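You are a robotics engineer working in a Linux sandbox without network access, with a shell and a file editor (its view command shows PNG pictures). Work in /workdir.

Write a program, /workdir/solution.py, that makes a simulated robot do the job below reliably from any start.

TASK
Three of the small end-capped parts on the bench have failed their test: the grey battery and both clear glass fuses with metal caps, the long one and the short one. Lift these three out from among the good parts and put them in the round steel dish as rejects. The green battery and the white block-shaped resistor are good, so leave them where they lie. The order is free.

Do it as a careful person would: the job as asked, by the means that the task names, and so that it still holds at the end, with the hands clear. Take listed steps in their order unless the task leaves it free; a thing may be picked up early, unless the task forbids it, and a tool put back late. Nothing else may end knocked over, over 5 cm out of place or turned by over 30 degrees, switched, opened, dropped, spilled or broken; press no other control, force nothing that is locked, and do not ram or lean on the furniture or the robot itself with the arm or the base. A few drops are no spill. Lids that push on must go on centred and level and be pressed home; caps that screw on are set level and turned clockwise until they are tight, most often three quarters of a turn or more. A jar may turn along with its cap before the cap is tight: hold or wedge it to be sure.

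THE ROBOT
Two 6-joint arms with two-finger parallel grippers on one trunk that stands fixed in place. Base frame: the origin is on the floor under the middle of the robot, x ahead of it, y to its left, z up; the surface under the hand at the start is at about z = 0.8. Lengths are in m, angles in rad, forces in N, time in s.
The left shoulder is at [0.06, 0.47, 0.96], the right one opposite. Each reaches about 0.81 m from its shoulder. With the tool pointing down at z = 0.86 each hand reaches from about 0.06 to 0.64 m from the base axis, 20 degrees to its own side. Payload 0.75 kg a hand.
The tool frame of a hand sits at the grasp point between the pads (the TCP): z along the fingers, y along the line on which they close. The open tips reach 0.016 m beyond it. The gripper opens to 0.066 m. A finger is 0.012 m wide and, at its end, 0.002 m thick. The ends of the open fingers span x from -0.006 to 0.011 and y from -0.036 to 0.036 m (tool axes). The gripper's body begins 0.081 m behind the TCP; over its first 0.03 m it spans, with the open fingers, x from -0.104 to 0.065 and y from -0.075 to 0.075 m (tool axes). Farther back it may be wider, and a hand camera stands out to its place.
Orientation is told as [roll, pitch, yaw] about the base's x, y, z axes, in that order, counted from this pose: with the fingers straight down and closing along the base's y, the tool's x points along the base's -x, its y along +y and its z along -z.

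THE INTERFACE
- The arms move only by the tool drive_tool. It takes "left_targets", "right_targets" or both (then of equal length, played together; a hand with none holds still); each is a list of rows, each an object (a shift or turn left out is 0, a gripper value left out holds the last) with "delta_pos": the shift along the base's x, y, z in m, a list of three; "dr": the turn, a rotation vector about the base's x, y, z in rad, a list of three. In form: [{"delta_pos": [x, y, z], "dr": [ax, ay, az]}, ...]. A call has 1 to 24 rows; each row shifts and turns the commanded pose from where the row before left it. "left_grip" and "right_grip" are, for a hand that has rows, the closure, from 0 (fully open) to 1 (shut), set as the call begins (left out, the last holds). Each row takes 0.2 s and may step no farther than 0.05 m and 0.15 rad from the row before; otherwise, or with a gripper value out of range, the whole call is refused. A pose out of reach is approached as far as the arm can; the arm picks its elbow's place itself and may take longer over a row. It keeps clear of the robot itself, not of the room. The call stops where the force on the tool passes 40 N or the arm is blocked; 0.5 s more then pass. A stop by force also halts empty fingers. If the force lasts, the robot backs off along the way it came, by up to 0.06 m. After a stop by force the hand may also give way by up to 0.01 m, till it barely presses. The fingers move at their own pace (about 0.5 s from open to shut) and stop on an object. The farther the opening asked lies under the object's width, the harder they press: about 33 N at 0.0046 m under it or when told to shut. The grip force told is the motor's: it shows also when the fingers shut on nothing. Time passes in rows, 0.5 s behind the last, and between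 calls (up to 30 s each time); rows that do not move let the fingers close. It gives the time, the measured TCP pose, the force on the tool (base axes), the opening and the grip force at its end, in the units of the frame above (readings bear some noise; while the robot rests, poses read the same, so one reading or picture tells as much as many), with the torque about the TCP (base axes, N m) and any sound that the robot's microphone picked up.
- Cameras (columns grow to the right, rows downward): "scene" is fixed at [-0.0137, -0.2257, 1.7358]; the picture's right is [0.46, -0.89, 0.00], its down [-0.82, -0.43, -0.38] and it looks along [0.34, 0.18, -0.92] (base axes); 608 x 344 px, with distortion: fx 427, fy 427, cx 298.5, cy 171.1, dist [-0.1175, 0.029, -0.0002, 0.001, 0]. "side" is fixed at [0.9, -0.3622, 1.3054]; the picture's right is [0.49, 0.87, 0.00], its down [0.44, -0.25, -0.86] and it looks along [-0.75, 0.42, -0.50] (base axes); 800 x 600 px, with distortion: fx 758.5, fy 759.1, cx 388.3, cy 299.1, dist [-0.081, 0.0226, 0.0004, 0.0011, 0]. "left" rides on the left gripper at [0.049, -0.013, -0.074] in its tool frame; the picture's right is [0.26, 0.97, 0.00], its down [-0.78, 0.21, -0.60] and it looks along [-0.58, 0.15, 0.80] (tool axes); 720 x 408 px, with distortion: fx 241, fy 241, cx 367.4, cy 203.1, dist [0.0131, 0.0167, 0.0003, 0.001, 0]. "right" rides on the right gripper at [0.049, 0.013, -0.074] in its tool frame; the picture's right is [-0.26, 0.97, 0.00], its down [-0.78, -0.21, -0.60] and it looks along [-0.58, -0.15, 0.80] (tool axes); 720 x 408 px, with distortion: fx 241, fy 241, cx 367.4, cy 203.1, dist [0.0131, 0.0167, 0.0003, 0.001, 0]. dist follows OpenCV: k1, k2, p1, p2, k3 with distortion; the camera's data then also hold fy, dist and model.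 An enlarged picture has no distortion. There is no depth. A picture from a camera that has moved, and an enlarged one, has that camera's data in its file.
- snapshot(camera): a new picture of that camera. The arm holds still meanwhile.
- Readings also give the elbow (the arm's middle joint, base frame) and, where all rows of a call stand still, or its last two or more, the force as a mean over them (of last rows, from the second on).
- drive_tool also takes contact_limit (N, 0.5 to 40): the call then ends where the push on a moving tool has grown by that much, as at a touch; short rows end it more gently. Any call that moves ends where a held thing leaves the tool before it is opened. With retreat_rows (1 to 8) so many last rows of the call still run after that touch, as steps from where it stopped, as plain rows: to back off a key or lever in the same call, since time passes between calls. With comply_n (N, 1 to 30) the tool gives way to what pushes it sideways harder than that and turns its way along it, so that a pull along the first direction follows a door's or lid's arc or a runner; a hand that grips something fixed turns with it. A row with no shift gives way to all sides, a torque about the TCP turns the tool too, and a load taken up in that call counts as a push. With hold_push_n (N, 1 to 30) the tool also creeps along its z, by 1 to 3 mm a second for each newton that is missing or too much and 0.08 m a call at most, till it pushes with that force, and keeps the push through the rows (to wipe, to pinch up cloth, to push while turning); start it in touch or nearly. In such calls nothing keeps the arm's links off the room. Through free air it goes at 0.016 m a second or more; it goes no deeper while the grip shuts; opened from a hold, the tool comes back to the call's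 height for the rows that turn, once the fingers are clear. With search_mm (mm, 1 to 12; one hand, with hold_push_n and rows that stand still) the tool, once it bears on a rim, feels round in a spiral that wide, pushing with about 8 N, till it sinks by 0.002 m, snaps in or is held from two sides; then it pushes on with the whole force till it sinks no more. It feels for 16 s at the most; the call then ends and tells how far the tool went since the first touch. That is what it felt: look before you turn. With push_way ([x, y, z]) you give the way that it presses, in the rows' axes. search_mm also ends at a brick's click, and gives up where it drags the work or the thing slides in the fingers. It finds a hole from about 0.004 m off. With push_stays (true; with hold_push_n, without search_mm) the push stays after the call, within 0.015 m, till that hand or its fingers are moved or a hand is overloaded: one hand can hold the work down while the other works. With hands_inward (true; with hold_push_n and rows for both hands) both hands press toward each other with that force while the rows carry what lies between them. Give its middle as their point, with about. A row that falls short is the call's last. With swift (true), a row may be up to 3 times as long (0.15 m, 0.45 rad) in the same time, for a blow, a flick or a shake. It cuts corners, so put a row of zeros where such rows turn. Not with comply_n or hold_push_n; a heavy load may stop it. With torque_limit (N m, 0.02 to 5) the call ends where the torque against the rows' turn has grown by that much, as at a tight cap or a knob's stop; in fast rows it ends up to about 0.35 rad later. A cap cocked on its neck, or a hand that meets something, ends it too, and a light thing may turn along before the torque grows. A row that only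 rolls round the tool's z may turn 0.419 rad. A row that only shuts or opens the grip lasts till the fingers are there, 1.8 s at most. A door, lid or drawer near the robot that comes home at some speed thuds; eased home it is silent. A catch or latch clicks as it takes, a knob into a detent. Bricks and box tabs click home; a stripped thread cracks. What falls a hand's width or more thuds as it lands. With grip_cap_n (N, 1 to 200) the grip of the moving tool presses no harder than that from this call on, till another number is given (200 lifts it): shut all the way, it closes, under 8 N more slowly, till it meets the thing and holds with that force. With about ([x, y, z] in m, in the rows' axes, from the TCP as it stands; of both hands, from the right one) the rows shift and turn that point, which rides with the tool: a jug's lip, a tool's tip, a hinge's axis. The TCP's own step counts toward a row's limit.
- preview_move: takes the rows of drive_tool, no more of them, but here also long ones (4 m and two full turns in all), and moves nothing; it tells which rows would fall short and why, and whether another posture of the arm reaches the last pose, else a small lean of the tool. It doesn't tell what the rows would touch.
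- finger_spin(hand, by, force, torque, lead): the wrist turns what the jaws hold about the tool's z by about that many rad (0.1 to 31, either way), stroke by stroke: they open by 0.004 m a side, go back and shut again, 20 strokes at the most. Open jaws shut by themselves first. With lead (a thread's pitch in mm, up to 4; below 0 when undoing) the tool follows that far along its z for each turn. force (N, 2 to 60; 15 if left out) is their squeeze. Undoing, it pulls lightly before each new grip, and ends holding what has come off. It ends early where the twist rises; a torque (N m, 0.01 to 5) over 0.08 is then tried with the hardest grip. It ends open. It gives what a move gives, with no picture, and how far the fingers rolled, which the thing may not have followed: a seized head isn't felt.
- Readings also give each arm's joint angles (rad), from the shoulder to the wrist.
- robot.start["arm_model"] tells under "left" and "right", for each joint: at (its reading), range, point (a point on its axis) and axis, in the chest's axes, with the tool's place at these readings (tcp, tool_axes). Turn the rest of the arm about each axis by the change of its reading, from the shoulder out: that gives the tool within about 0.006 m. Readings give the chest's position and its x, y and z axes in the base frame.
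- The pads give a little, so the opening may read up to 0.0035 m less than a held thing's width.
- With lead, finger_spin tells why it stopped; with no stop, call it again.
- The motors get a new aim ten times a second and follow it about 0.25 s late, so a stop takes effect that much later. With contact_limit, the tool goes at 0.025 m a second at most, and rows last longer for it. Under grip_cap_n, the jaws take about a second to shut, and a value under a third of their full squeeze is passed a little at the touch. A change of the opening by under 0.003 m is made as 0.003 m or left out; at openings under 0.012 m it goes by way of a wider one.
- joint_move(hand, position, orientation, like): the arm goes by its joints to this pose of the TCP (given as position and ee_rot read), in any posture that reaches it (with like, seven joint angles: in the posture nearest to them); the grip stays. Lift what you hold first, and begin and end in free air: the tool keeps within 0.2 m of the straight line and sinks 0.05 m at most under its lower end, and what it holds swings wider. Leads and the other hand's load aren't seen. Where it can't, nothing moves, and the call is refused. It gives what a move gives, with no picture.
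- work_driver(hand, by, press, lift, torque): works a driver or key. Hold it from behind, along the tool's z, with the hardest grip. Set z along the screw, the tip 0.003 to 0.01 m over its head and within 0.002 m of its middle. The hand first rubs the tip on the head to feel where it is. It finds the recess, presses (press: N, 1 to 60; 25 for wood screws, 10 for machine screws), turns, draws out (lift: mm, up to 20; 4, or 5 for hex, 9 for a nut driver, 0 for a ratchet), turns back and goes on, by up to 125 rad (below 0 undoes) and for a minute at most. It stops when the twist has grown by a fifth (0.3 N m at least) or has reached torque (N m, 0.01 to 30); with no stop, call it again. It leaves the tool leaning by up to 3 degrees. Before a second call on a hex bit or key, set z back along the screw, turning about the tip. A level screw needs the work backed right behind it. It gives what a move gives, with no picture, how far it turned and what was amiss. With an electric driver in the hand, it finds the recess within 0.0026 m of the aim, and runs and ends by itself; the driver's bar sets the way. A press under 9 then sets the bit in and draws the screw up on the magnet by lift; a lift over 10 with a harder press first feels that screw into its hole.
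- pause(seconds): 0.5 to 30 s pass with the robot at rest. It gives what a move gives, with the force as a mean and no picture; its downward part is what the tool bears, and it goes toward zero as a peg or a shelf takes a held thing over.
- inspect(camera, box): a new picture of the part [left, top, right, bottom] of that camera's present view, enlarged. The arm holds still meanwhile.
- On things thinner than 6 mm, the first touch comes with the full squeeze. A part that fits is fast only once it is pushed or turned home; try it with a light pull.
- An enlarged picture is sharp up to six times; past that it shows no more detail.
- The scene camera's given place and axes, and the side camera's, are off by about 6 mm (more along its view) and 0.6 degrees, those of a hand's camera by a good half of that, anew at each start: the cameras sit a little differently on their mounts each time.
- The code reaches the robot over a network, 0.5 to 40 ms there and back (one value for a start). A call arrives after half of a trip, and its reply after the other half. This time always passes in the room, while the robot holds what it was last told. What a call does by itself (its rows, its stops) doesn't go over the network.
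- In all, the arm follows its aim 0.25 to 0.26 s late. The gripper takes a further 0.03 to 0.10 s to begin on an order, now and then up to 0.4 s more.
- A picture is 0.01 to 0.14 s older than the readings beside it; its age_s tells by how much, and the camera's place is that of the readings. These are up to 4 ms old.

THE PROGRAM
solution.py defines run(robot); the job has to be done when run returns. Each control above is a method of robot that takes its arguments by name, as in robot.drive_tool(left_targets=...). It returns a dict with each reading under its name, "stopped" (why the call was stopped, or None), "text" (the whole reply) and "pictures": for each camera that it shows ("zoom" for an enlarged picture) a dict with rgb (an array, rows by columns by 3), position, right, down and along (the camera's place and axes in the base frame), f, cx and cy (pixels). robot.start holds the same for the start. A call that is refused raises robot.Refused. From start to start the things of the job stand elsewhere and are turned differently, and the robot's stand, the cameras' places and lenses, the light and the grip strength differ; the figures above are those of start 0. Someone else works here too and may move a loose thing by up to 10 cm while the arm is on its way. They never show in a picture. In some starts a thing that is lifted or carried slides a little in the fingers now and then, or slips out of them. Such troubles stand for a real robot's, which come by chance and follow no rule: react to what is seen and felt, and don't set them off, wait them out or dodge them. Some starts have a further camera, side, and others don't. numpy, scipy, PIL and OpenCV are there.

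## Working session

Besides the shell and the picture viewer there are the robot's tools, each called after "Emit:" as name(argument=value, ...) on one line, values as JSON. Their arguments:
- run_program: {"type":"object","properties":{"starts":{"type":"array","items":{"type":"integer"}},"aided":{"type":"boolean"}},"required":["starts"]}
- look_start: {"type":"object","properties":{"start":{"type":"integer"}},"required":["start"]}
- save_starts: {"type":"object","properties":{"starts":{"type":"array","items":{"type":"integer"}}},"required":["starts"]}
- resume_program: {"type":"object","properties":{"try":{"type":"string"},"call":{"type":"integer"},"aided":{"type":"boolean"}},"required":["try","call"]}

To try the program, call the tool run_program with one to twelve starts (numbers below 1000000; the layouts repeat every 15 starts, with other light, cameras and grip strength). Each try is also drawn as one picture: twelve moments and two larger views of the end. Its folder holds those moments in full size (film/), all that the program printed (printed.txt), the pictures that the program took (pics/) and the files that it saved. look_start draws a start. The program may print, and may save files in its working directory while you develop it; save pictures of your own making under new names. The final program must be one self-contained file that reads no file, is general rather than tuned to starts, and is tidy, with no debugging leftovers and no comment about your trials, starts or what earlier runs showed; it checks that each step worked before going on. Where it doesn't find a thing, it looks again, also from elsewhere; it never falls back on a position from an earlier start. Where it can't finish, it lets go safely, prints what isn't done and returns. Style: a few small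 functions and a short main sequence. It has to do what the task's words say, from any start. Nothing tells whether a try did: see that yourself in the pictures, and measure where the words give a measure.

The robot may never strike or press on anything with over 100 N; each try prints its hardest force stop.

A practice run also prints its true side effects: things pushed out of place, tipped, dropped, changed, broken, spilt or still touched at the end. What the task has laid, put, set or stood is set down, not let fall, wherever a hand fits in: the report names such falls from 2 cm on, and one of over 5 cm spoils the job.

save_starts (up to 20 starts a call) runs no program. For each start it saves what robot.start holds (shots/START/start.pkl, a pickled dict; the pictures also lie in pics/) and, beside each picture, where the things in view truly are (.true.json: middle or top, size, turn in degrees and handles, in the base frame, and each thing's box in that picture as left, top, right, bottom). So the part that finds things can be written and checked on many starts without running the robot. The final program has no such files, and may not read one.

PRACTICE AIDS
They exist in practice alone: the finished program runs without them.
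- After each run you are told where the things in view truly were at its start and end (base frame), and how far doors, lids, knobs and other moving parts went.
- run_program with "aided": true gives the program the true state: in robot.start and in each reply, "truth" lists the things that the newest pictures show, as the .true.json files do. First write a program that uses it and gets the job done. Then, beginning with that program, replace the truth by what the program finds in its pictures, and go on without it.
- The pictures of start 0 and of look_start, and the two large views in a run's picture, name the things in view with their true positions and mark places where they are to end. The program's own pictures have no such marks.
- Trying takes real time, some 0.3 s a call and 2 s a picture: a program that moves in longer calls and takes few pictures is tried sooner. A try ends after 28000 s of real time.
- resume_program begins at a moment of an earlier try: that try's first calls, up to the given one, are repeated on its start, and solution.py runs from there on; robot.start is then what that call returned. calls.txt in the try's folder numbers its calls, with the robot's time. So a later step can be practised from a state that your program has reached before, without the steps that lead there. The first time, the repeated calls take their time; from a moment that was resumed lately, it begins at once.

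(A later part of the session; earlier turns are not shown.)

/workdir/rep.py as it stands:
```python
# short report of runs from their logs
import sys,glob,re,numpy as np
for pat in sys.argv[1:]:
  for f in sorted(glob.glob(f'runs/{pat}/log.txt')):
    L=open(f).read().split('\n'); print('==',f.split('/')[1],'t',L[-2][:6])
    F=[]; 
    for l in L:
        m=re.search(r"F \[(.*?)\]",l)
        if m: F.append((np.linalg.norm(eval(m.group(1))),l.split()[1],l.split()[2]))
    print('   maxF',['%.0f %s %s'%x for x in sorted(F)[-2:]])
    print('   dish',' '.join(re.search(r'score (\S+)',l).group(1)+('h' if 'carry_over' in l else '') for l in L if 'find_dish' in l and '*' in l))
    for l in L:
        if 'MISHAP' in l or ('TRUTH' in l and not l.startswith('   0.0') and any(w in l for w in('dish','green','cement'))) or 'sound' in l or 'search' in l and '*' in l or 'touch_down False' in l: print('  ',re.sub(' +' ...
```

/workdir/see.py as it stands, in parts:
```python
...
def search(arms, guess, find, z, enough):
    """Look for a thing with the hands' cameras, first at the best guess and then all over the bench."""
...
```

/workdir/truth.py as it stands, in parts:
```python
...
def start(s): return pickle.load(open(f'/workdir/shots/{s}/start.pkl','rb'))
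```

Emit:
run_program(starts=[133,141], aided=true)

```text
start 133: the program ran to its end; ended at 320 s after 363 calls; force stops 0; side effects: none; picture: runs/019_start133/film.png
truly, at the start (base frame, m): grey penlight cell middle [0.368, 0.224, 0.807], turned 179.0 degrees; steel parts dish middle [0.399, -0.086, 0.821], turned 179.0 degrees; long glass fuse middle [0.386, 0.161, 0.803], turned 16.0 degrees; short glass fuse middle [0.491, 0.12, 0.803], turned 121.0 degrees; green penlight cell middle [0.474, 0.378, 0.807], turned 123.0 degrees; cement power resistor middle [0.294, 0.337, 0.804], turned -35.0 degrees; calculator clear key middle [0.541, -0.141, 0.816], slid to -0.0 (shut 0.0, open 0.002); pen click button middle [0.541, 0.051, 0.804], slid to -0.0 (shut 0.0, open 0.006); calculator zero key middle [0.541, -0.164, 0.816], slid to -0.0 (shut 0.0, open 0.002); calculator one key middle [0.564, -0.141, 0.816], slid to -0.0 (shut 0.0, open 0.002); calculator equals key middle [0.541, -0.187, 0.816], slid to -0.0 (shut 0.0, open 0.002); calculator two key middle [0.564, -0.164, 0.816], slid to -0.0 (shut 0.0, open 0.002); calculator plus key middle [0.541, -0.21, 0.816], slid to -0.0 (shut 0.0, open 0.002); calculator four key middle [0.586, -0.141, 0.816], slid to -0.0 (shut 0.0, open 0.002); calculator three key middle [0.564, -0.187, 0.816], slid to -0.0 (shut 0.0, open 0.002); calculator five key middle [0.586, -0.164, 0.816], slid to -0.0 (shut 0.0, open 0.002)
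truly, at the end (base frame, m): grey penlight cell middle [0.414, -0.102, 0.821], turned -132.0 degrees; steel parts dish middle [0.397, -0.084, 0.821], turned 180.0 degrees; long glass fuse middle [0.369, -0.069, 0.817], turned 55.0 degrees; short glass fuse middle [0.395, -0.058, 0.817], turned -128.0 degrees; green penlight cell middle [0.474, 0.378, 0.807], turned 123.0 degrees; cement power resistor middle [0.294, 0.337, 0.804], turned -35.0 degrees; pliers middle [0.63, 0.712, 0.808], turned -10.0 degrees; red meter lead middle [0.619, -0.592, 0.806]; black meter lead middle [0.626, -0.594, 0.806]; red meter lead plug middle [0.606, -0.413, 0.84], turned -90.0 degrees; black meter lead plug middle [0.606, -0.387, 0.84], turned -90.0 degrees; red meter probe middle [0.646, -0.59, 0.806], turned -90.0 degrees
truly, parts that move: calculator clear key slides from 0 (shut) to 2 (open) mm: -0 at the start, -0 to -0 on the way, -0 at the end; pen click button slides from 0 (shut) to 6 (open) mm: -0 at the start, -0 to -0 on the way, -0 at the end; calculator zero key slides from 0 (shut) to 2 (open) mm: -0 at the start, -0 to -0 on the way, -0 at the end; calculator one key slides from 0 (shut) to 2 (open) mm: -0 at the start, -0 to -0 on the way, -0 at the end; calculator equals key slides from 0 (shut) to 2 (open) mm: -0 at the start, -0 to -0 on the way, -0 at the end; calculator two key slides from 0 (shut) to 2 (open) mm: -0 at the start, -0 to -0 on the way, -0 at the end; calculator plus key slides from 0 (shut) to 2 (open) mm: -0 at the start, -0 to -0 on the way, -0 at the end; calculator four key slides from 0 (shut) to 2 (open) mm: -0 at the start, -0 to -0 on the way, -0 at the end
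The grey battery and both fuses lie in the dish.

start 141: the program ran to its end; ended at 270 s after 314 calls; force stops 0; side effects: none; picture: runs/019_start141/film.png
truly, at the start (base frame, m): grey penlight cell middle [0.357, 0.322, 0.807], turned 147.0 degrees; steel parts dish middle [0.394, -0.11, 0.821], turned -175.0 degrees; long glass fuse middle [0.39, 0.129, 0.803], turned 161.0 degrees; short glass fuse middle [0.41, 0.012, 0.803], turned -6.0 degrees; green penlight cell middle [0.289, 0.27, 0.807], turned 45.0 degrees; cement power resistor middle [0.369, 0.438, 0.804], turned 64.0 degrees; calculator clear key middle [0.541, -0.091, 0.816], slid to -0.0 (shut 0.0, open 0.002); calculator zero key middle [0.541, -0.114, 0.816], slid to -0.0 (shut 0.0, open 0.002); calculator equals key middle [0.541, -0.137, 0.816], slid to -0.0 (shut 0.0, open 0.002); red lead alligator clip middle [0.588, 0.173, 0.803], turned -104.0 degrees; calculator one key middle [0.564, -0.091, 0.816], slid to -0.0 (shut 0.0, open 0.002); calculator plus key middle [0.541, -0.16, 0.816], slid to -0.0 (shut 0.0, open 0.002); calculator two key middle [0.564, -0.114, 0.816], slid to -0.0 (shut 0.0, open 0.002); calculator three key middle [0.564, -0.137, 0.816], slid to -0.0 (shut 0.0, open 0.002); red supply lead middle [0.611, 0.388, 0.814]; pen click button middle [0.541, 0.101, 0.804], slid to -0.0 (shut 0.0, open 0.006)
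truly, at the end (base frame, m): grey penlight cell middle [0.41, -0.119, 0.821], turned -132.0 degrees; steel parts dish middle [0.392, -0.109, 0.821], turned -175.0 degrees; long glass fuse middle [0.376, -0.085, 0.817], turned -126.0 degrees; short glass fuse middle [0.407, -0.081, 0.817], turned 52.0 degrees; green penlight cell middle [0.289, 0.27, 0.807], turned 45.0 degrees; cement power resistor middle [0.369, 0.438, 0.804], turned 64.0 degrees; red meter lead middle [0.619, -0.542, 0.806]; black meter lead middle [0.626, -0.544, 0.806]; pliers middle [0.63, 0.762, 0.808], turned -10.0 degrees; red meter probe middle [0.646, -0.54, 0.806], turned -90.0 degrees; red meter lead plug middle [0.606, -0.363, 0.84], turned -90.0 degrees
truly, parts that move: calculator clear key slides from 0 (shut) to 2 (open) mm: -0 at the start, -0 to -0 on the way, -0 at the end; calculator zero key slides from 0 (shut) to 2 (open) mm: -0 at the start, -0 to -0 on the way, -0 at the end; calculator equals key slides from 0 (shut) to 2 (open) mm: -0 at the start, -0 to -0 on the way, -0 at the end; calculator one key slides from 0 (shut) to 2 (open) mm: -0 at the start, -0 to -0 on the way, -0 at the end; calculator plus key slides from 0 (shut) to 2 (open) mm: -0 at the start, -0 to -0 on the way, -0 at the end; calculator two key slides from 0 (shut) to 2 (open) mm: -0 at the start, -0 to -0 on the way, -0 at the end; calculator three key slides from 0 (shut) to 2 (open) mm: -0 at the start, -0 to -0 on the way, -0 at the end; pen click button slides from 0 (shut) to 6 (open) mm: -0 at the start, -0 to -0 on the way, -0 at the end
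The grey battery and both fuses lie in the dish.
```

```bash
cd /workdir; cp see.py solution.py; cat >> solution.py <<'E'


def run(robot):
    import re
    print(" | ".join(l for l in robot.start["text"].split("\n") if re.match("right_|stop|time", l)))
E
P=runs/018_start133/pics; Q=runs/018_start141/pics; A=$(ls $P/*right.png | sed -n '1,12p' | tr '\n' ' '); echo $A; ls $Q/*right.png | tr '\n' ' '
```

```text
runs/018_start133/pics/000_right.png runs/018_start133/pics/010_right.png runs/018_start133/pics/092_right.png runs/018_start133/pics/098_right.png runs/018_start133/pics/103_right.png runs/018_start133/pics/107_right.png runs/018_start133/pics/270_right.png runs/018_start133/pics/274_right.png runs/018_start133/pics/278_right.png runs/018_start133/pics/281_right.png runs/018_start133/pics/288_right.png runs/018_start133/pics/294_right.png
runs/018_start141/pics/000_right.png runs/018_start141/pics/010_right.png runs/018_start141/pics/127_right.png runs/018_start141/pics/133_right.png runs/018_start141/pics/137_right.png runs/018_start141/pics/139_right.png runs/018_start141/pics/152_right.png runs/018_start141/pics/160_right.png runs/018_start141/pics/258_right.png runs/018_start141/pics/263_right.png runs/018_start141/pics/267_right.png runs/018_start141/pics/269_right.png runs/018_start141/pics/280_right.png runs/018_start141/pics/288_right.png runs/018_start141/pics/322_right.png runs/018_start141/pics/328_right.png runs/018_start141/pics/332_right.png runs/018_start141/pics/335_right.png runs/018_start141/pics/345_right.png runs/018_start141/pics/365_right.png runs/018_start141/pics/371_right.png runs/018_start141/pics/375_right.png runs/018_start141/pics/377_right.png runs/018_start141/pics/384_right.png runs/018_start141/pics/392_right.png 
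```

Emit:
resume_program(try="018_start141", call=312, aided=true)

```text
start 141: the program ran to its end; ended at 268 s after 0 calls; force stops 0; side effects: none; picture: runs/020_start141/film.png
truly, at the start (base frame, m): grey penlight cell middle [0.357, 0.322, 0.807], turned 147.0 degrees; steel parts dish middle [0.394, -0.11, 0.821], turned -175.0 degrees; long glass fuse middle [0.39, 0.129, 0.803], turned 161.0 degrees; short glass fuse middle [0.41, 0.012, 0.803], turned -6.0 degrees; green penlight cell middle [0.289, 0.27, 0.807], turned 45.0 degrees; cement power resistor middle [0.369, 0.438, 0.804], turned 64.0 degrees; calculator clear key middle [0.541, -0.091, 0.816], slid to -0.0 (shut 0.0, open 0.002); calculator zero key middle [0.541, -0.114, 0.816], slid to -0.0 (shut 0.0, open 0.002); calculator equals key middle [0.541, -0.137, 0.816], slid to -0.0 (shut 0.0, open 0.002); red lead alligator clip middle [0.588, 0.173, 0.803], turned -104.0 degrees; calculator one key middle [0.564, -0.091, 0.816], slid to -0.0 (shut 0.0, open 0.002); calculator plus key middle [0.541, -0.16, 0.816], slid to -0.0 (shut 0.0, open 0.002); calculator two key middle [0.564, -0.114, 0.816], slid to -0.0 (shut 0.0, open 0.002); calculator three key middle [0.564, -0.137, 0.816], slid to -0.0 (shut 0.0, open 0.002); red supply lead middle [0.611, 0.388, 0.814]; pen click button middle [0.541, 0.101, 0.804], slid to -0.0 (shut 0.0, open 0.006)
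truly, at the end (base frame, m): grey penlight cell middle [0.413, -0.126, 0.821], turned -132.0 degrees; steel parts dish middle [0.394, -0.11, 0.821], turned -175.0 degrees; long glass fuse middle [0.375, -0.089, 0.817], turned -126.0 degrees; short glass fuse middle [0.41, 0.012, 0.803], turned -6.0 degrees; green penlight cell middle [0.289, 0.27, 0.807], turned 45.0 degrees; cement power resistor middle [0.369, 0.438, 0.804], turned 64.0 degrees; pen click button middle [0.541, 0.101, 0.804], slid to -0.0 (shut 0.0, open 0.006); calculator clear key middle [0.541, -0.091, 0.816], slid to -0.0 (shut 0.0, open 0.002); calculator zero key middle [0.541, -0.114, 0.816], slid to -0.0 (shut 0.0, open 0.002); calculator one key middle [0.564, -0.091, 0.816], slid to -0.0 (shut 0.0, open 0.002); calculator equals key middle [0.541, -0.137, 0.816], slid to -0.0 (shut 0.0, open 0.002); calculator two key middle [0.564, -0.114, 0.816], slid to -0.0 (shut 0.0, open 0.002); calculator four key middle [0.586, -0.091, 0.816], slid to -0.0 (shut 0.0, open 0.002); calculator three key middle [0.564, -0.137, 0.816], slid to -0.0 (shut 0.0, open 0.002); calculator plus key middle [0.541, -0.16, 0.816], slid to -0.0 (shut 0.0, open 0.002); calculator five key middle [0.586, -0.114, 0.816], slid to -0.0 (shut 0.0, open 0.002)
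truly, parts that move: calculator clear key slides from 0 (shut) to 2 (open) mm: -0 at the start, -0 to -0 on the way, -0 at the end; calculator zero key slides from 0 (shut) to 2 (open) mm: -0 at the start, -0 to -0 on the way, -0 at the end; calculator equals key slides from 0 (shut) to 2 (open) mm: -0 at the start, -0 to -0 on the way, -0 at the end; calculator one key slides from 0 (shut) to 2 (open) mm: -0 at the start, -0 to -0 on the way, -0 at the end; calculator plus key slides from 0 (shut) to 2 (open) mm: -0 at the start, -0 to -0 on the way, -0 at the end; calculator two key slides from 0 (shut) to 2 (open) mm: -0 at the start, -0 to -0 on the way, -0 at the end; calculator three key slides from 0 (shut) to 2 (open) mm: -0 at the start, -0 to -0 on the way, -0 at the end; pen click button slides from 0 (shut) to 6 (open) mm: -0 at the start, -0 to -0 on the way, -0 at the end
```

Emit:
resume_program(try="018_start133", call=105, aided=true)

```text
start 133: the program ran to its end; ended at 94 s after 0 calls; force stops 0; side effects: none; picture: runs/021_start133/film.png
truly, at the start (base frame, m): grey penlight cell middle [0.368, 0.224, 0.807], turned 179.0 degrees; steel parts dish middle [0.399, -0.086, 0.821], turned 179.0 degrees; long glass fuse middle [0.386, 0.161, 0.803], turned 16.0 degrees; short glass fuse middle [0.491, 0.12, 0.803], turned 121.0 degrees; green penlight cell middle [0.474, 0.378, 0.807], turned 123.0 degrees; cement power resistor middle [0.294, 0.337, 0.804], turned -35.0 degrees; calculator clear key middle [0.541, -0.141, 0.816], slid to -0.0 (shut 0.0, open 0.002); pen click button middle [0.541, 0.051, 0.804], slid to -0.0 (shut 0.0, open 0.006); calculator zero key middle [0.541, -0.164, 0.816],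 slid to -0.0 (shut 0.0, open 0.002); calculator one key middle [0.564, -0.141, 0.816], slid to -0.0 (shut 0.0, open 0.002); calculator equals key middle [0.541, -0.187, 0.816], slid to -0.0 (shut 0.0, open 0.002); calculator two key middle [0.564, -0.164, 0.816], slid to -0.0 (shut 0.0, open 0.002); calculator plus key middle [0.541, -0.21, 0.816], slid to -0.0 (shut 0.0, open 0.002); calculator four key middle [0.586, -0.141, 0.816], slid to -0.0 (shut 0.0, open 0.002); calculator three key middle [0.564, -0.187, 0.816], slid to -0.0 (shut 0.0, open 0.002); calculator five key middle [0.586, -0.164, 0.816], slid to -0.0 (shut 0.0, open 0.002)
truly, at the end (base frame, m): grey penlight cell middle [0.282, 0.072, 0.807], turned 133.0 degrees; steel parts dish middle [0.399, -0.086, 0.821], turned 179.0 degrees; long glass fuse middle [0.386, 0.161, 0.803], turned 16.0 degrees; short glass fuse middle [0.491, 0.12, 0.803], turned 121.0 degrees; green penlight cell middle [0.474, 0.378, 0.807], turned 123.0 degrees; cement power resistor middle [0.294, 0.337, 0.804], turned -35.0 degrees; pen click button middle [0.541, 0.051, 0.804], slid to -0.0 (shut 0.0, open 0.006); red lead alligator clip middle [0.588, 0.123, 0.803], turned -104.0 degrees; ballpoint pen middle [0.608, 0.066, 0.811], turned -167.0 degrees; red lead clip jaw middle [0.607, 0.112, 0.804], turned to 0.1 degrees (shut 0.0, open 21.0); calculator clear key middle [0.541, -0.141, 0.816], slid to -0.0 (shut 0.0, open 0.002); calculator zero key middle [0.541, -0.164, 0.816], slid to -0.0 (shut 0.0, open 0.002); calculator one key middle [0.564, -0.141, 0.816], slid to -0.0 (shut 0.0, open 0.002); black lead alligator clip middle [0.65, 0.126, 0.803], turned -98.0 degrees; calculator equals key middle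 [0.541, -0.187, 0.816], slid to -0.0 (shut 0.0, open 0.002); calculator two key middle [0.564, -0.164, 0.816], slid to -0.0 (shut 0.0, open 0.002)
truly, parts that move: calculator clear key slides from 0 (shut) to 2 (open) mm: -0 at the start, -0 to -0 on the way, -0 at the end; pen click button slides from 0 (shut) to 6 (open) mm: -0 at the start, -0 to -0 on the way, -0 at the end; calculator zero key slides from 0 (shut) to 2 (open) mm: -0 at the start, -0 to -0 on the way, -0 at the end; calculator one key slides from 0 (shut) to 2 (open) mm: -0 at the start, -0 to -0 on the way, -0 at the end; calculator equals key slides from 0 (shut) to 2 (open) mm: -0 at the start, -0 to -0 on the way, -0 at the end; calculator two key slides from 0 (shut) to 2 (open) mm: -0 at the start, -0 to -0 on the way, -0 at the end; calculator plus key slides from 0 (shut) to 2 (open) mm: -0 at the start, -0 to -0 on the way, -0 at the end; calculator four key slides from 0 (shut) to 2 (open) mm: -0 at the start, -0 to -0 on the way, -0 at the end
time_s: 94.2 | right_position: [0.2741, 0.0769, 0.825] | right_ee_rot: [-0.145, -0.073, 2.301] | right_wrist_force: [-11.7, -29.7, 18.4] | right_ft_torque: [-0.14, 0.02, -0.04] | right_opening: 0.0328 | right_gripper_force: 4.1 | right_joint angles: [1.197, 0.871, 0.0, 0.991, -0.002, 1.119, -1.098] | right_elbow: [0.1581, -0.221, 1.1078]
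```

```bash
cd /workdir; python3 rep.py '019*' | grep -v dish; cat > t28.py <<'E'
import re,glob,sys,numpy as np
# hardest touch-down sequences
seqs=[]
for p in sys.argv[2:]:
  for f in glob.glob(f'runs/{p}/log.txt'):
    cur=[]
    for l in open(f):
        m=re.search(r'#(\d+) (\S+) (.) d (\[.*?\]) (\[.*?\]) (\[.*?\]) F (\[.*?\])',l)
        if not m: continue
        if 'touch_down' in m[2] or 'grip' in m[2] or m[2]=='pick_up/open_to': cur.append((m[1],m[2],eval(m[4]),eval(m[5]),eval(m[7])))
        elif cur: seqs.append((max(np.linalg.norm(c[4]) for c in cur),f.split('/')[1],cur)); cur=[]
seqs.sort(key=lambda s:-s[0]); print(len(seqs),np.percentile([s[0] for s in seqs],[50,90,97,100]).round())
for F,f,cur in seqs[:int(sys.argv[1])]:
    print(f,round(F))
    for c in cur: print('  ',c[0],c[1][-14:],*c[2:])
E
python3 t28.py 3 '007*' '008*' '015*' '016*' '019*'
```

```text
== 019_start133 t  319.6
   maxF ['28 #102 pick_up/touch_down', '28 #266 pick_up/touch_down']
== 019_start141 t  270.0
   maxF ['27 #94 pick_up/touch_down', '30 #202 pick_up/line_up']
205 [16. 25. 28. 30.]
008_start27 30
   132 own/touch_down [-0.7, 0.4, -4.9] [0.3617, -0.0738, 0.8457] [-14.3, 26.3, 0.0]
   133 own/touch_down [-0.1, -0.7, -3.0] [0.3615, -0.0733, 0.8424] [-12.7, 22.8, 0.8]
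   134 own/touch_down [0.0, -0.9, -3.0] [0.3623, -0.077, 0.8408] [2.5, -5.9, 3.7]
   135 own/touch_down [-0.3, 0.8, -3.0] [0.3627, -0.0765, 0.8398] [-1.9, 4.0, 3.8]
   136 own/touch_down [-0.5, 0.5, -3.0] [0.3624, -0.0756, 0.8393] [-13.1, 22.0, 2.9]
   137 own/touch_down [-0.4, 0.1, -3.0] [0.3624, -0.0758, 0.8389] [-6.7, 11.5, 6.3]
   138 own/touch_down [-0.4, 0.2, -3.0] [0.3626, -0.0765, 0.8374] [1.7, -2.1, 8.2]
   139 own/touch_down [-0.5, 0.5, -3.0] [0.3629, -0.0771, 0.835] [4.8, -7.8, 8.3]
   140 own/touch_down [-0.6, 0.8, -3.0] [0.3626, -0.0756, 0.8326] [-8.1, 16.0, 5.3]
   141 own/touch_down [-0.5, 0.2, -3.0] [0.3626, -0.0756, 0.8326] [-5.3, 9.8, 8.8]
   142 _down/ease_off [0.0, 0.0, 5.0] [0.3626, -0.0756, 0.8325] [-0.7, 2.0, 5.8]
   143 _down/ease_off [0.0, 0.0, 3.0] [0.3624, -0.0753, 0.8325] [-3.6, 5.9, 3.3]
   144 _down/ease_off [0.0, 0.0, 3.0] [0.3614, -0.074, 0.8324] [-7.4, 14.3, 2.1]
   145 _down/ease_off [0.0, 0.0, 3.0] [0.361, -0.0735, 0.8324] [-6.1, 10.8, 1.7]
008_start27 29
   204 own/touch_down [0.9, -1.5, -5.0] [0.3344, -0.0541, 0.84] [-11.1, 21.2, 2.3]
   205 own/touch_down [0.6, -1.3, -3.0] [0.3351, -0.056, 0.8376] [-10.6, 18.3, 1.5]
   206 own/touch_down [0.3, -0.4, -3.0] [0.3354, -0.0562, 0.8344] [-10.8, 20.8, 2.6]
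   207 own/touch_down [0.1, -0.3, -3.0] [0.336, -0.0573, 0.8343] [-10.2, 17.3, 4.1]
   208 own/touch_down [-0.2, 0.2, -3.0] [0.3367, -0.058, 0.8334] [-13.9, 24.9, 3.4]
   209 own/touch_down [-0.5, 0.6, -3.0] [0.3368, -0.0584, 0.8322] [-13.0, 24.4, 3.1]
   210 own/touch_down [-0.6, 0.8, -3.0] [0.3372, -0.0592, 0.8323] [0.1, -0.1, 9.0]
   211 _down/ease_off [0.0, 0.0, 11.9] [0.3363, -0.0576, 0.8323] [-3.3, 7.4, 1.2]
   212 _down/ease_off [0.0, 0.0, 3.0] [0.3358, -0.0563, 0.8324] [-2.9, 6.6, 0.5]
008_start27 29
   270 own/touch_down [0.7, -0.5, -5.0] [0.329, -0.1065, 0.8404] [-12.1, 25.9, 0.0]
   271 own/touch_down [0.9, 0.1, -3.0] [0.3296, -0.1076, 0.8405] [-4.7, 7.2, 4.2]
   272 own/touch_down [0.6, 0.6, -3.0] [0.3313, -0.1081, 0.8382] [2.7, -5.2, 4.2]
   273 own/touch_down [-0.2, 0.9, -3.0] [0.3307, -0.1077, 0.835] [-5.0, 8.2, 3.8]
   274 own/touch_down [0.1, 0.7, -3.0] [0.3308, -0.1077, 0.8346] [0.6, -0.9, 7.5]
   275 own/touch_down [0.0, 0.7, -3.0] [0.3308, -0.1078, 0.8346] [-10.5, 19.2, 6.4]
   276 own/touch_down [0.0, 0.7, -3.0] [0.3309, -0.1078, 0.8345] [-1.0, 1.4, 9.1]
   277 _down/ease_off [0.0, 0.0, 10.5] [0.3306, -0.1065, 0.8348] [-5.8, 9.8, 2.5]
   278 _down/ease_off [0.0, 0.0, 3.0] [0.3301, -0.1059, 0.8346] [-5.3, 7.5, 0.9]
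```

```bash
cd /workdir && ls && cat build.sh && cat src/a_head.py src/c_move.py
```

```text
build.sh
collect.py
ds.py
ev.py
final_v1.py
final_v2.py
mont.py
pics
rep.py
runs
see.py
shots
solution.py
src
src_v1
src_v2
start0
t1.py
t10.py
t11.py
t12.py
t13.py
t14.py
t15.py
t16.py
t17.py
t18.py
t19.py
t2.py
t20.py
t21.py
t22.py
t23.py
t24.py
t25.py
t26.py
t27.py
t28.py
t3.py
t4.py
t5.py
t6.py
t7.py
t8.py
t9.py
truth.py
v
vis0.py
#!/bin/bash
cd /workdir
cat src/[a-d]_*.py > see.py
if [ "$1" = final ]; then cp see.py solution.py; else cat see.py src/z_dev.py > solution.py; fi
python3 -c "import solution"
"""Put the grey battery and the two glass fuses into the steel dish.

The fixed camera finds the parts and the dish on the blue mat. A hand's camera then guides the
fingertips round one part at a time; the part is gripped, carried over and set down on the dish's floor.
"""
from collections import namedtuple
from contextlib import suppress
from functools import reduce

import cv2
import numpy as np
from scipy.spatial.transform import Rotation

Part = namedtuple("Part", "name length width cap")      # cap: length of a fuse's metal end
Sight = namedtuple("Sight", "xy yaw score")
Scene = namedtuple("Scene", "pictures dish")

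REJECTS = (Part("grey battery", 0.050, 0.014, 0.0),
           Part("long fuse", 0.032, 0.006, 0.006),
           Part("short fuse", 0.020, 0.005, 0.005))

BENCH_Z = 0.800
BENCH_AREA = np.array([[0.14, -0.60], [0.66, 0.60]])
DISH_FLOOR_Z, DISH_FLOOR_RADIUS = 0.814, 0.054
DISH_RIM_Z, DISH_RIM_RADIUS = 0.842, 0.074
CARRY_Z, HOVER_Z, PARK_Z = DISH_RIM_Z + 0.018, BENCH_Z + 0.115, BENCH_Z + 0.23     # heights of the fingertips
SEARCH_PLACES = np.array([(x, y) for y in np.linspace(0.45, -0.45, 6) for x in (0.28, 0.39, 0.5)])

CELL = 0.0008                           # pixel size of the top views
PART_SCORE, DISH_SCORE = 0.5, 0.4       # weakest matches that count as found
HIDDEN_DISH_SCORE = 0.23                # the same just above the dish, where the fingers hide most of its rim

TOOL_DOWN = np.diag([-1.0, 1.0, -1.0])
FINGERTIP = np.array([0.004, 0.0, 0.016])   # midway between the fingers' ends, in the tool frame
MAX_OPENING, GRIP_FORCE, MAX_PUSH = 0.066, 18, 24
WRIST_REACH, HAND_LENGTH = 0.557, 0.216     # from the shoulder with the elbow still bent; from wrist to fingertips
MAX_LEAN, STRETCHED_ELBOW = np.radians(27), 0.55
MAX_ROUNDS = 18


class Mishap(Exception):
    """A step did not work; the next round starts from a fresh look at the bench."""


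# ---------------------------------------------------------------- moving

class Arm:
    """One arm, steered by its readings because its soft joints do not stop where they are told."""

    def __init__(self, robot, side):
        self.robot, self.side, self.reading = robot, side, robot.start
        shoulder = np.add(robot.start["chest position"], robot.start["arm_model"][side]["point"][1])
        self.shoulder, self.shoulder_z = shoulder[:2], shoulder[2]
        self.tip_in_camera = None
        self.load = None                # the part that the fingers are shut on, and where it lay

    def read(self, name):
        return np.array(self.reading[f"{self.side}_{name}"])

    @property
    def axes(self):
        return Rotation.from_euler("xyz", self.read("ee_rot")).as_matrix() @ TOOL_DOWN

    @property
    def tip(self):
        return self.read("position") + self.axes @ FINGERTIP

    @property
    def push(self):
        return self.read("wrist_force")[2]

    @property
    def holding(self):
        return self.load is not None and self.read("opening") > 0.002

    def bearing(self, xy):
        return np.arctan2(*(xy - self.shoulder)[::-1])

    def lean(self, xy, z=CARRY_Z):
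        """How far the tool has to lean outward for the fingertips to reach this place."""
        upright = np.sqrt(WRIST_REACH ** 2 - (z + HAND_LENGTH - self.shoulder_z) ** 2)
        return np.arcsin(np.clip((np.linalg.norm(xy - self.shoulder, axis=-1) - upright) / HAND_LENGTH, 0, 0.6))

    def axes_at(self, xy, z, yaw):
        """Tool axes for this place, with the fingers closing across the yaw.

        Of the two ways round, the one that twists the wrist less is taken; in doubt, the hand stays as it is.
        """
        bearing = self.bearing(xy)
        easiest = 0.8 * bearing + 0.2 * self.read("ee_rot")[2]
        yaw = easiest + (yaw - easiest + np.pi / 2) % np.pi - np.pi / 2
        lean = Rotation.from_rotvec(self.lean(xy, z) * np.array([np.sin(bearing), -np.cos(bearing), 0]))
        return (lean * Rotation.from_euler("z", yaw)).as_matrix() @ TOOL_DOWN

    def drive(self, shift=(0, 0, 0), turn=(0, 0, 0), speed=0.05, **options):
        rows = int(np.clip(np.ceil(max(np.linalg.norm(shift) / (0.2 * speed), np.linalg.norm(turn) / 0.13)), 1, 24))
        row = {"delta_pos": (np.array(shift) / rows).tolist(), "dr": (np.array(turn) / rows).tolist()}
        self.reading = self.robot.drive_tool(**{f"{self.side}_targets": [row] * rows}, **options)
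        if self.reading["stopped"]:
            raise Mishap(f"{self.side} arm: {self.reading['stopped']}")

    def open_to(self, opening):
        self.drive(**{f"{self.side}_grip": 1 - opening / MAX_OPENING}, grip_cap_n=GRIP_FORCE)

    def step_to(self, tip, axes, speed):
        shift = np.array(tip) - axes @ FINGERTIP - self.read("position")
        self.drive(shift, Rotation.from_matrix(axes @ self.axes.T).as_rotvec(), speed)

    def move_to(self, xy, z, yaw, within=0.003, speed=0.05, tries=4):
        for _ in range(tries):
            self.step_to([*xy, z], self.axes_at(xy, z, yaw), speed)
            if np.linalg.norm(self.tip - [*xy, z]) < within:
                return
        if np.linalg.norm(self.tip - [*xy, z]) > within + 0.02:
            raise Mishap(f"the {self.side} arm does not get to its place")

    def rise_to(self, z):
        """Go up to at least this height; the joints' friction swallows the first part of the way."""
        xy, axes = self.tip[:2], self.axes
        for _ in range(8):
            if self.tip[2] > z - 0.004:
                return
            self.step_to([*xy, z + 0.002], axes, 0.06)
        raise Mishap(f"the {self.side} arm does not rise")

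    def touch_down(self, xy, yaw, surface):
        """Sink in short steps until the hand meets something, then ease off; tells whether that was the surface."""
        axes = self.axes_at(xy, surface, yaw)
        frictions, pending = [], 0.0        # pushes read while sinking freely; way commanded but not made
        for _ in range(30):
            height = self.tip[2]
            step = 0.005 if height > surface + 0.011 else 0.003
            self.step_to([*(xy + self.tip[:2]) / 2, height - step], axes, 0.025)
            sunk, extra = height - self.tip[2], self.push - max(np.median(frictions or 8), 4)
            if sunk > 0.4 * step and extra < 6:
                frictions, pending = frictions + [self.push], 0.0
            elif self.push > 2:
                pending += max(step - sunk, 0.0005)
            landed = self.tip[2] < surface + 0.007 and pending > (0 if extra > 4 else 0.008)
            if landed or self.push > MAX_PUSH or pending > 0.03 or self.tip[2] < surface - 0.012:
                break
        self.ease_off(pending)
        return surface - 0.012 < self.tip[2] < surface + 0.008

    def ease_off(self, pending):
        """Take the push off the surface without lifting, so that the fingers can slide on it."""
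        height = self.tip[2]
        for rise in (pending + 0.002, 0.003, 0.003, 0.003):
            if self.push > 1 and self.tip[2] < height + 0.0004:
                self.drive((0, 0, rise))

    def lift_slightly(self):
        height = self.tip[2]
        for _ in range(5):
            if self.tip[2] < height + 0.001:
                self.drive((0, 0, 0.003))

    def bend_elbow(self):
        """Draw the hand in by the joints: from full stretch, a straight move can fold the elbow the wrong way."""
        self.rise_to(HOVER_Z)
        xy = self.tip[:2] + 0.15 * (self.shoulder - self.tip[:2])
        like = self.read("joint angles") + (0, -0.5, 0, 1.0, 0, -0.4, 0)
        with suppress(self.robot.Refused):
            self.reading = self.robot.joint_move(hand=self.side, position=[*xy.tolist(), PARK_Z], like=like.tolist(),
                                                 orientation=[0, 0, float(self.read("ee_rot")[2])])

    def park(self):
        """Go out to the side, clear of the fixed camera's view."""
        xy = np.array([0.3, self.shoulder[1] * 1.3])
        if self.read("joint angles")[3] < STRETCHED_ELBOW:
            self.bend_elbow()
        if np.linalg.norm(self.tip[:2] - xy) > 0.05:
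            self.rise_to(CARRY_Z + 0.03)
            self.move_to(xy, PARK_Z, 0.0, within=0.04, speed=0.2)

    def find_own_fingertips(self):
        """Learn where the fingertips are for the hand's camera, which sits a little differently each time."""
        self.open_to(0.03)
        self.drive()
        picture = snapshot(self.robot, self.side)
        seen = find_fingertips(picture, self.tip, self.axes, self.read("opening"))
        self.tip_in_camera = camera_axes(picture) @ (seen - picture["position"])

    def look(self, xy, radius, z):
        """Top view from the hand's camera, shifted so that the fingertips it shows lie where they are read."""
        picture = dict(snapshot(self.robot, self.side))
        picture["position"] = self.tip - self.tip_in_camera @ camera_axes(picture)
        return TopView([picture], around(xy, radius), z)
```

```bash
cd /workdir && cat src/d_job.py src/z_dev.py
```

```text
# ---------------------------------------------------------------- picking and placing

def sight_from_hand(arm, part, xy, radius):
    """The part as the hand's camera shows it, if it lies within the radius."""
    sight = find_part(arm.look(xy, radius + part.length / 2 + 0.02, BENCH_Z + part.width / 2), part)
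    return sight if sight.score > PART_SCORE and np.linalg.norm(sight.xy - xy) < radius else None


def line_up(arm, part, sight):
    """Come down over the part in stages, looking each time, until it lies right under the open fingers."""
    lowest = BENCH_Z + part.width + 0.01
    arm.open_to(MAX_OPENING)
    arm.move_to(sight.xy, HOVER_Z, sight.yaw, within=0.03, speed=0.17)
    for height in (CARRY_Z + 0.015, CARRY_Z + 0.015, lowest + 0.02, lowest, lowest, lowest):
        arm.move_to(sight.xy, height, sight.yaw, tries=3)
        sight = sight_from_hand(arm, part, sight.xy, 0.06 if height > CARRY_Z else 0.02)
        if sight is None:
            raise Mishap(f"the {part.name} is not where it was seen")
        if arm.read("opening") > part.width + 0.03:
            arm.open_to(part.width + 0.018)
        if height == lowest and np.linalg.norm(sight.xy - arm.tip[:2]) < 0.003:
            break
    if np.linalg.norm(sight.xy - arm.tip[:2]) > 0.006:
        raise Mishap(f"the fingers do not line up with the {part.name}")
    return sight


def grip(arm, part, sight):
    """Shut the fingers on the part; where they stall early, as on the bench's edge, try again a little higher."""
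    for _ in range(3):
        arm.load = part, sight
        arm.open_to(0.0)
        arm.drive()
        excess = arm.read("opening") - part.width
        if arm.holding and abs(excess) < 0.004:
            return
        arm.open_to(part.width + 0.018)
        arm.load = None
        if excess < 0:
            break
        arm.lift_slightly()
    raise Mishap(f"the fingers missed the {part.name}")


def pick_up(arm, part, sight):
    """Grip the part with the fingertips resting lightly on the bench, and lift it."""
    sight = line_up(arm, part, sight)
    if not arm.touch_down(sight.xy, sight.yaw, BENCH_Z):
        raise Mishap(f"the fingers do not get down beside the {part.name}")
    between = sight_from_hand(arm, part, sight.xy, 0.03)
    if between and np.linalg.norm(between.xy - arm.tip[:2]) > 0.004 + 0.15 * part.length:
        raise Mishap(f"the {part.name} is not between the fingers")
    grip(arm, part, sight)
    arm.rise_to(CARRY_Z)


def carry_to(arm, part, xy, yaw):
    """Carry the part just clear of the dish's rim, setting the height right again before the last stretch."""
    height = CARRY_Z + part.length / 2 * np.sin(arm.lean(xy))
    way = xy - arm.tip[:2]
    if np.linalg.norm(way) > 0.17:
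        arm.move_to(xy - 0.12 * way / np.linalg.norm(way), height, yaw, within=0.04, speed=0.11)
    arm.move_to(xy, height, yaw, within=0.008, speed=0.1)
    if not arm.holding:
        raise Mishap(f"the {part.name} slipped out")


def set_down(arm, part, xy, yaw, surface):
    """Bring the held part over its place, lower it until it rests, let go and draw the fingers up."""
    carry_to(arm, part, xy, yaw)
    resting = surface + part.length / 2 * np.sin(arm.lean(xy, surface))
    arm.move_to(xy, resting + 0.014, yaw, within=0.005, tries=2)
    arm.touch_down(xy, yaw, resting)
    if arm.tip[2] > resting + 0.018:
        raise Mishap(f"something is in the way under the {part.name}")
    arm.open_to(part.width + 0.014)
    arm.load = None
    arm.rise_to(CARRY_Z)


def carry_over_dish(arm, part, dish):
    """Bring the part over the dish's near half; gives the dish's centre as the hand's camera shows it from there."""
    for _ in range(4):
        bearing = arm.bearing(dish)
        carry_to(arm, part, dish - 0.025 * np.array([np.cos(bearing), np.sin(bearing)]), bearing)
        sight = find_dish(arm.look(dish, 0.15, DISH_RIM_Z))
        if sight.score < HIDDEN_DISH_SCORE:
            break
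        if np.linalg.norm(sight.xy - dish) < 0.02:
            return sight.xy
        dish = sight.xy
    raise Mishap("the dish is not where it was seen")


def clear_hands(arms):
    """Lay a part that is still held back where it came from, and take both arms out of the way."""
    for arm in arms:
        if arm.holding:
            part, origin = arm.load
            arm.rise_to(max(arm.tip[2] + 0.01, CARRY_Z))
            set_down(arm, part, origin.xy, origin.yaw, BENCH_Z)
        arm.load = None
        arm.park()


# ---------------------------------------------------------------- planning

def spot_in_dish(arm, part, scene):
    """Offset from the dish's centre of the roomiest place for the part on its floor."""
    view = dish_floor(scene.pictures, scene.dish)
    off_centre = np.linalg.norm(view.xy - scene.dish, axis=-1)
    free = ~detail(view.raw) & (off_centre < DISH_FLOOR_RADIUS)
    along = [(x, 0) for x in np.linspace(-part.length / 2, part.length / 2, 5)]
    room = least(sampler(clearance(free), 0.001)(along, arm.bearing(scene.dish)))
    worth = np.minimum(room, 0.022) - 0.03 * arm.lean(view.xy) - 0.05 * off_centre - (off_centre > 0.033)
    return view.xy[view.best(worth)] - scene.dish


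def relay_spot(scene, giver, taker):
    """Free place on the mat where one hand can leave a part for the other."""
    bench = whole_bench(scene.pictures)
    room = np.minimum(clearance(bench.mat > 0.3), 0.055)
    worth = room - 0.03 * giver.lean(bench.xy) - 0.1 * taker.lean(bench.xy) - 0.02 * abs(bench.xy[..., 1])
    worth -= np.maximum(giver.lean(bench.xy), taker.lean(bench.xy)) > MAX_LEAN
    return bench.xy[bench.best(worth)]


def choose_arms(arms, sight, dish):
    """The arm that picks the part up and the one that puts it in the dish; the same one where it can."""
    def effort(pair):
        picker, placer = pair
        across = abs(np.sin(sight.yaw - picker.bearing(sight.xy)))
        leans = picker.lean(sight.xy, BENCH_Z), placer.lean(dish)
        return leans[0] * (1 + 4 * across) + 0.5 * leans[1] + 0.6 * (picker is not placer) + 9 * (max(leans) > MAX_LEAN)
    return min(((picker, placer) for picker in arms for placer in arms), key=effort)


def search(arms, guess, find, z, enough):
    """Look for a thing with the hands' cameras, first at the best guess and then all over the bench."""
    for xy in (np.clip(guess, SEARCH_PLACES.min(0), SEARCH_PLACES.max(0)), *SEARCH_PLACES):
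        arm, other = sorted(arms, key=lambda arm: np.linalg.norm(xy - arm.shoulder))
        if arm.lean(xy) < MAX_LEAN:
            other.park()
            arm.open_to(MAX_OPENING)
            arm.move_to(xy, HOVER_Z, 0.0, within=0.03, speed=0.17)
            sight = find(arm.look(xy, 0.16, z))
            if sight.score > enough:
                clear_hands(arms)
                return sight
    return None


# ---------------------------------------------------------------- the job

def survey(robot, arms):
    """The bench and the dish, seen with both arms out of the way."""
    clear_hands(arms)
    for arm in arms:
        if arm.tip_in_camera is None:
            arm.find_own_fingertips()
    pictures = close_ups(robot, "scene", BENCH_AREA, 4)
    dish = find_dish(TopView(pictures, BENCH_AREA, DISH_RIM_Z))
    if dish.score < DISH_SCORE:
        dish = search(arms, dish.xy, find_dish, DISH_RIM_Z, DISH_SCORE)
    return Scene(pictures, dish.xy) if dish else None


def next_reject(arms, scene, order, placed):
    """The first reject that lies on the bench, and where; those that are missing are searched for."""
    bench = whole_bench(scene.pictures)
    sights = {part: find_part(bench, part) for part in order}
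    for part, sight in sights.items():
        if sight.score > PART_SCORE:
            return part, sight
    for part in (part for part in order if part not in placed):
        sight = search(arms, sights[part].xy, lambda view: find_part(view, part), BENCH_Z + part.width / 2, PART_SCORE)
        if sight:
            return part, sight
    return None, None


def move_part(arms, scene, part, sight):
    """Take the part to the dish, or into the reach of the hand that can."""
    picker, placer = choose_arms(arms, sight, scene.dish)
    if picker is placer:
        offset = spot_in_dish(picker, part, scene)
        pick_up(picker, part, sight)
        xy = carry_over_dish(picker, part, scene.dish) + offset
        set_down(picker, part, xy, picker.bearing(xy), DISH_FLOOR_Z)
    else:
        xy = relay_spot(scene, picker, placer)
        pick_up(picker, part, sight)
        set_down(picker, part, xy, 0.0, BENCH_Z)


def run(robot):
    arms = [Arm(robot, side) for side in ("left", "right")]
    placed, moves = set(), dict.fromkeys(REJECTS, 0)
    scene = part = None
    for round_ in range(MAX_ROUNDS + 1):
        try:
            before, scene = scene, survey(robot, arms)
            if scene is None:
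                break
            if part and something_new_in_dish(before, scene):
                placed.add(part)
            part, sight = next_reject(arms, scene, sorted(REJECTS, key=lambda part: moves[part] // 3), placed)
            placed.discard(part)
            if part is None or round_ == MAX_ROUNDS:
                break
            moves[part] += 1
            move_part(arms, scene, part, sight)
        except (Mishap, robot.Refused) as trouble:
            print(f"Looking again: {trouble}.")
    try:
        clear_hands(arms)
    except (Mishap, robot.Refused) as trouble:
        print(f"The hands are not clear: {trouble}.")
    missing = [part.name for part in REJECTS if part not in placed]
    print(f"Not done: not seen to arrive in the dish: {', '.join(missing)}." if missing
          else "The grey battery and both fuses lie in the dish.")


# ---- development logging (not part of the final program)
import pickle as _pk, functools as _ft
_DATA=dict(pics=[],ev=[]); _STACK=[]; _LINES=[]; _T=[0]; _TR={}
def _log(*a): _LINES.append('%6.1f '%_T[0]+' '.join(str(x) for x in a))
class _Spy:
    def __init__(s,r): s._r=r; s.start=r.start; s.Refused=r.Refused; s.n=0
    def __getattr__(s,name):
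        f=getattr(s._r,name)
        def g(**k):
            r=f(**k); s.n+=1
            for t in r.get('truth',[]):
                if any(w in t['name'] for w in ['cell','fuse','dish','resistor']):
                    o=_TR.get(t['name'])
                    if o is None or np.linalg.norm(np.subtract(o['centre'],t['centre']))>0.0025: _log('      TRUTH',t['name'],t['centre'],t['yaw'],t.get('tilt')); _TR[t['name']]=t
            if 'time_s' in r: _T[0]=r['time_s']
            if name=='drive_tool':
                h='left' if 'left_targets' in k else 'right'; rows=k[h+'_targets']
                _log(' #%d'%s.n,'/'.join(_STACK[-2:]),h[0],'d',np.round(np.sum([x['delta_pos'] for x in rows],0)*1e3,1).tolist(),r[h+'_position'],r[h+'_ee_rot'],'F',r[h+'_wrist_force'],'q',r[h+'_joint angles'],'op',r[h+'_opening'],r[h+'_gripper_force'],r['stopped'] or '',' '.join(l for l in r['text'].split('\n') if 'sound' in l or 'heard' in l))
            if name=='joint_move':
                h=k['hand']; _log(' #%d JOINT'%s.n,k,'->',r[h+'_position'],r[h+'_ee_rot'],r[h+'_joint angles'],r[h+'_wrist_force'],r['stopped'],repr(r['text'][:200]))
            for c,p in r.get('pictures',{}).items():
                q=dict(p); q['png']=cv2.imencode('.png',q.pop('rgb'))[1]
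                _DATA['pics'].append(dict(n=s.n,t=_T[0],tag='/'.join(_STACK),cam=k.get('camera'),zoom=c=='zoom',pic=q,truth=dict(_TR)))
            return r
        return g
def _fmt(x):
    if isinstance(x,Sight): return 'xy %s yaw %.0f score %.2f'%(np.round(x.xy,4).tolist(),np.degrees(x.yaw),x.score)
    if isinstance(x,np.ndarray) and x.size<5: return np.round(x,4).tolist()
    return x if isinstance(x,(bool,np.bool_,str,float,type(None))) else type(x).__name__
def _wrap(f,show):
    @_ft.wraps(f)
    def g(*a,**k):
        _STACK.append(f.__name__)
        try:
            r=f(*a,**k)
            if show:
                part=[x.name for x in a if isinstance(x,Part)]
                _log('*','/'.join(_STACK[-2:]),*part,_fmt(r),*(['tip',_fmt(a[0].tip)] if a and isinstance(a[0],Arm) else []))
                _DATA['ev'].append(dict(f=f.__name__,stack=list(_STACK),part=part,npic=len(_DATA['pics']),t=_T[0],res=tuple(r) if isinstance(r,Sight) else _fmt(r),area=[a[0].xy[0,0],a[0].xy[-1,-1]] if isinstance(a[0],TopView) else None,tip=a[0].tip if isinstance(a[0],Arm) else None))
            return r
        except Mishap as e:
            if not getattr(e,'seen',0): _log('! MISHAP',e); e.seen=1
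            raise
        finally: _STACK.pop()
    return g
for _n,_f in list(globals().items()):
    if type(_f).__name__=='function' and not _n.startswith('_') and _f.__module__==run.__module__ and _n not in ('run','project','grid','around','ramp','hollows','sampler','camera_axes','colour_layers','snapshot','enlarged','match_part','clearance','detail','dish_floor','disc','battery_fit','fuse_fit','least','whole_bench','most','mean'):
        globals()[_n]=_wrap(_f,_n.startswith(('find_','spot','relay','sight','move_part','something','search')))
for _n in ('touch_down','lift_slightly','ease_off','park','rise_to','find_own_fingertips','open_to'): setattr(Arm,_n,_wrap(getattr(Arm,_n),_n=='touch_down'))
_run=run
def run(robot):
    try: _run(_Spy(robot))
    finally:
        import resource; _log('peak MB',resource.getrusage(0).ru_maxrss//1000); open('log.txt','w').write('\n'.join(_LINES)+'\n'); _pk.dump(_DATA,open('data.pkl','wb'))
```

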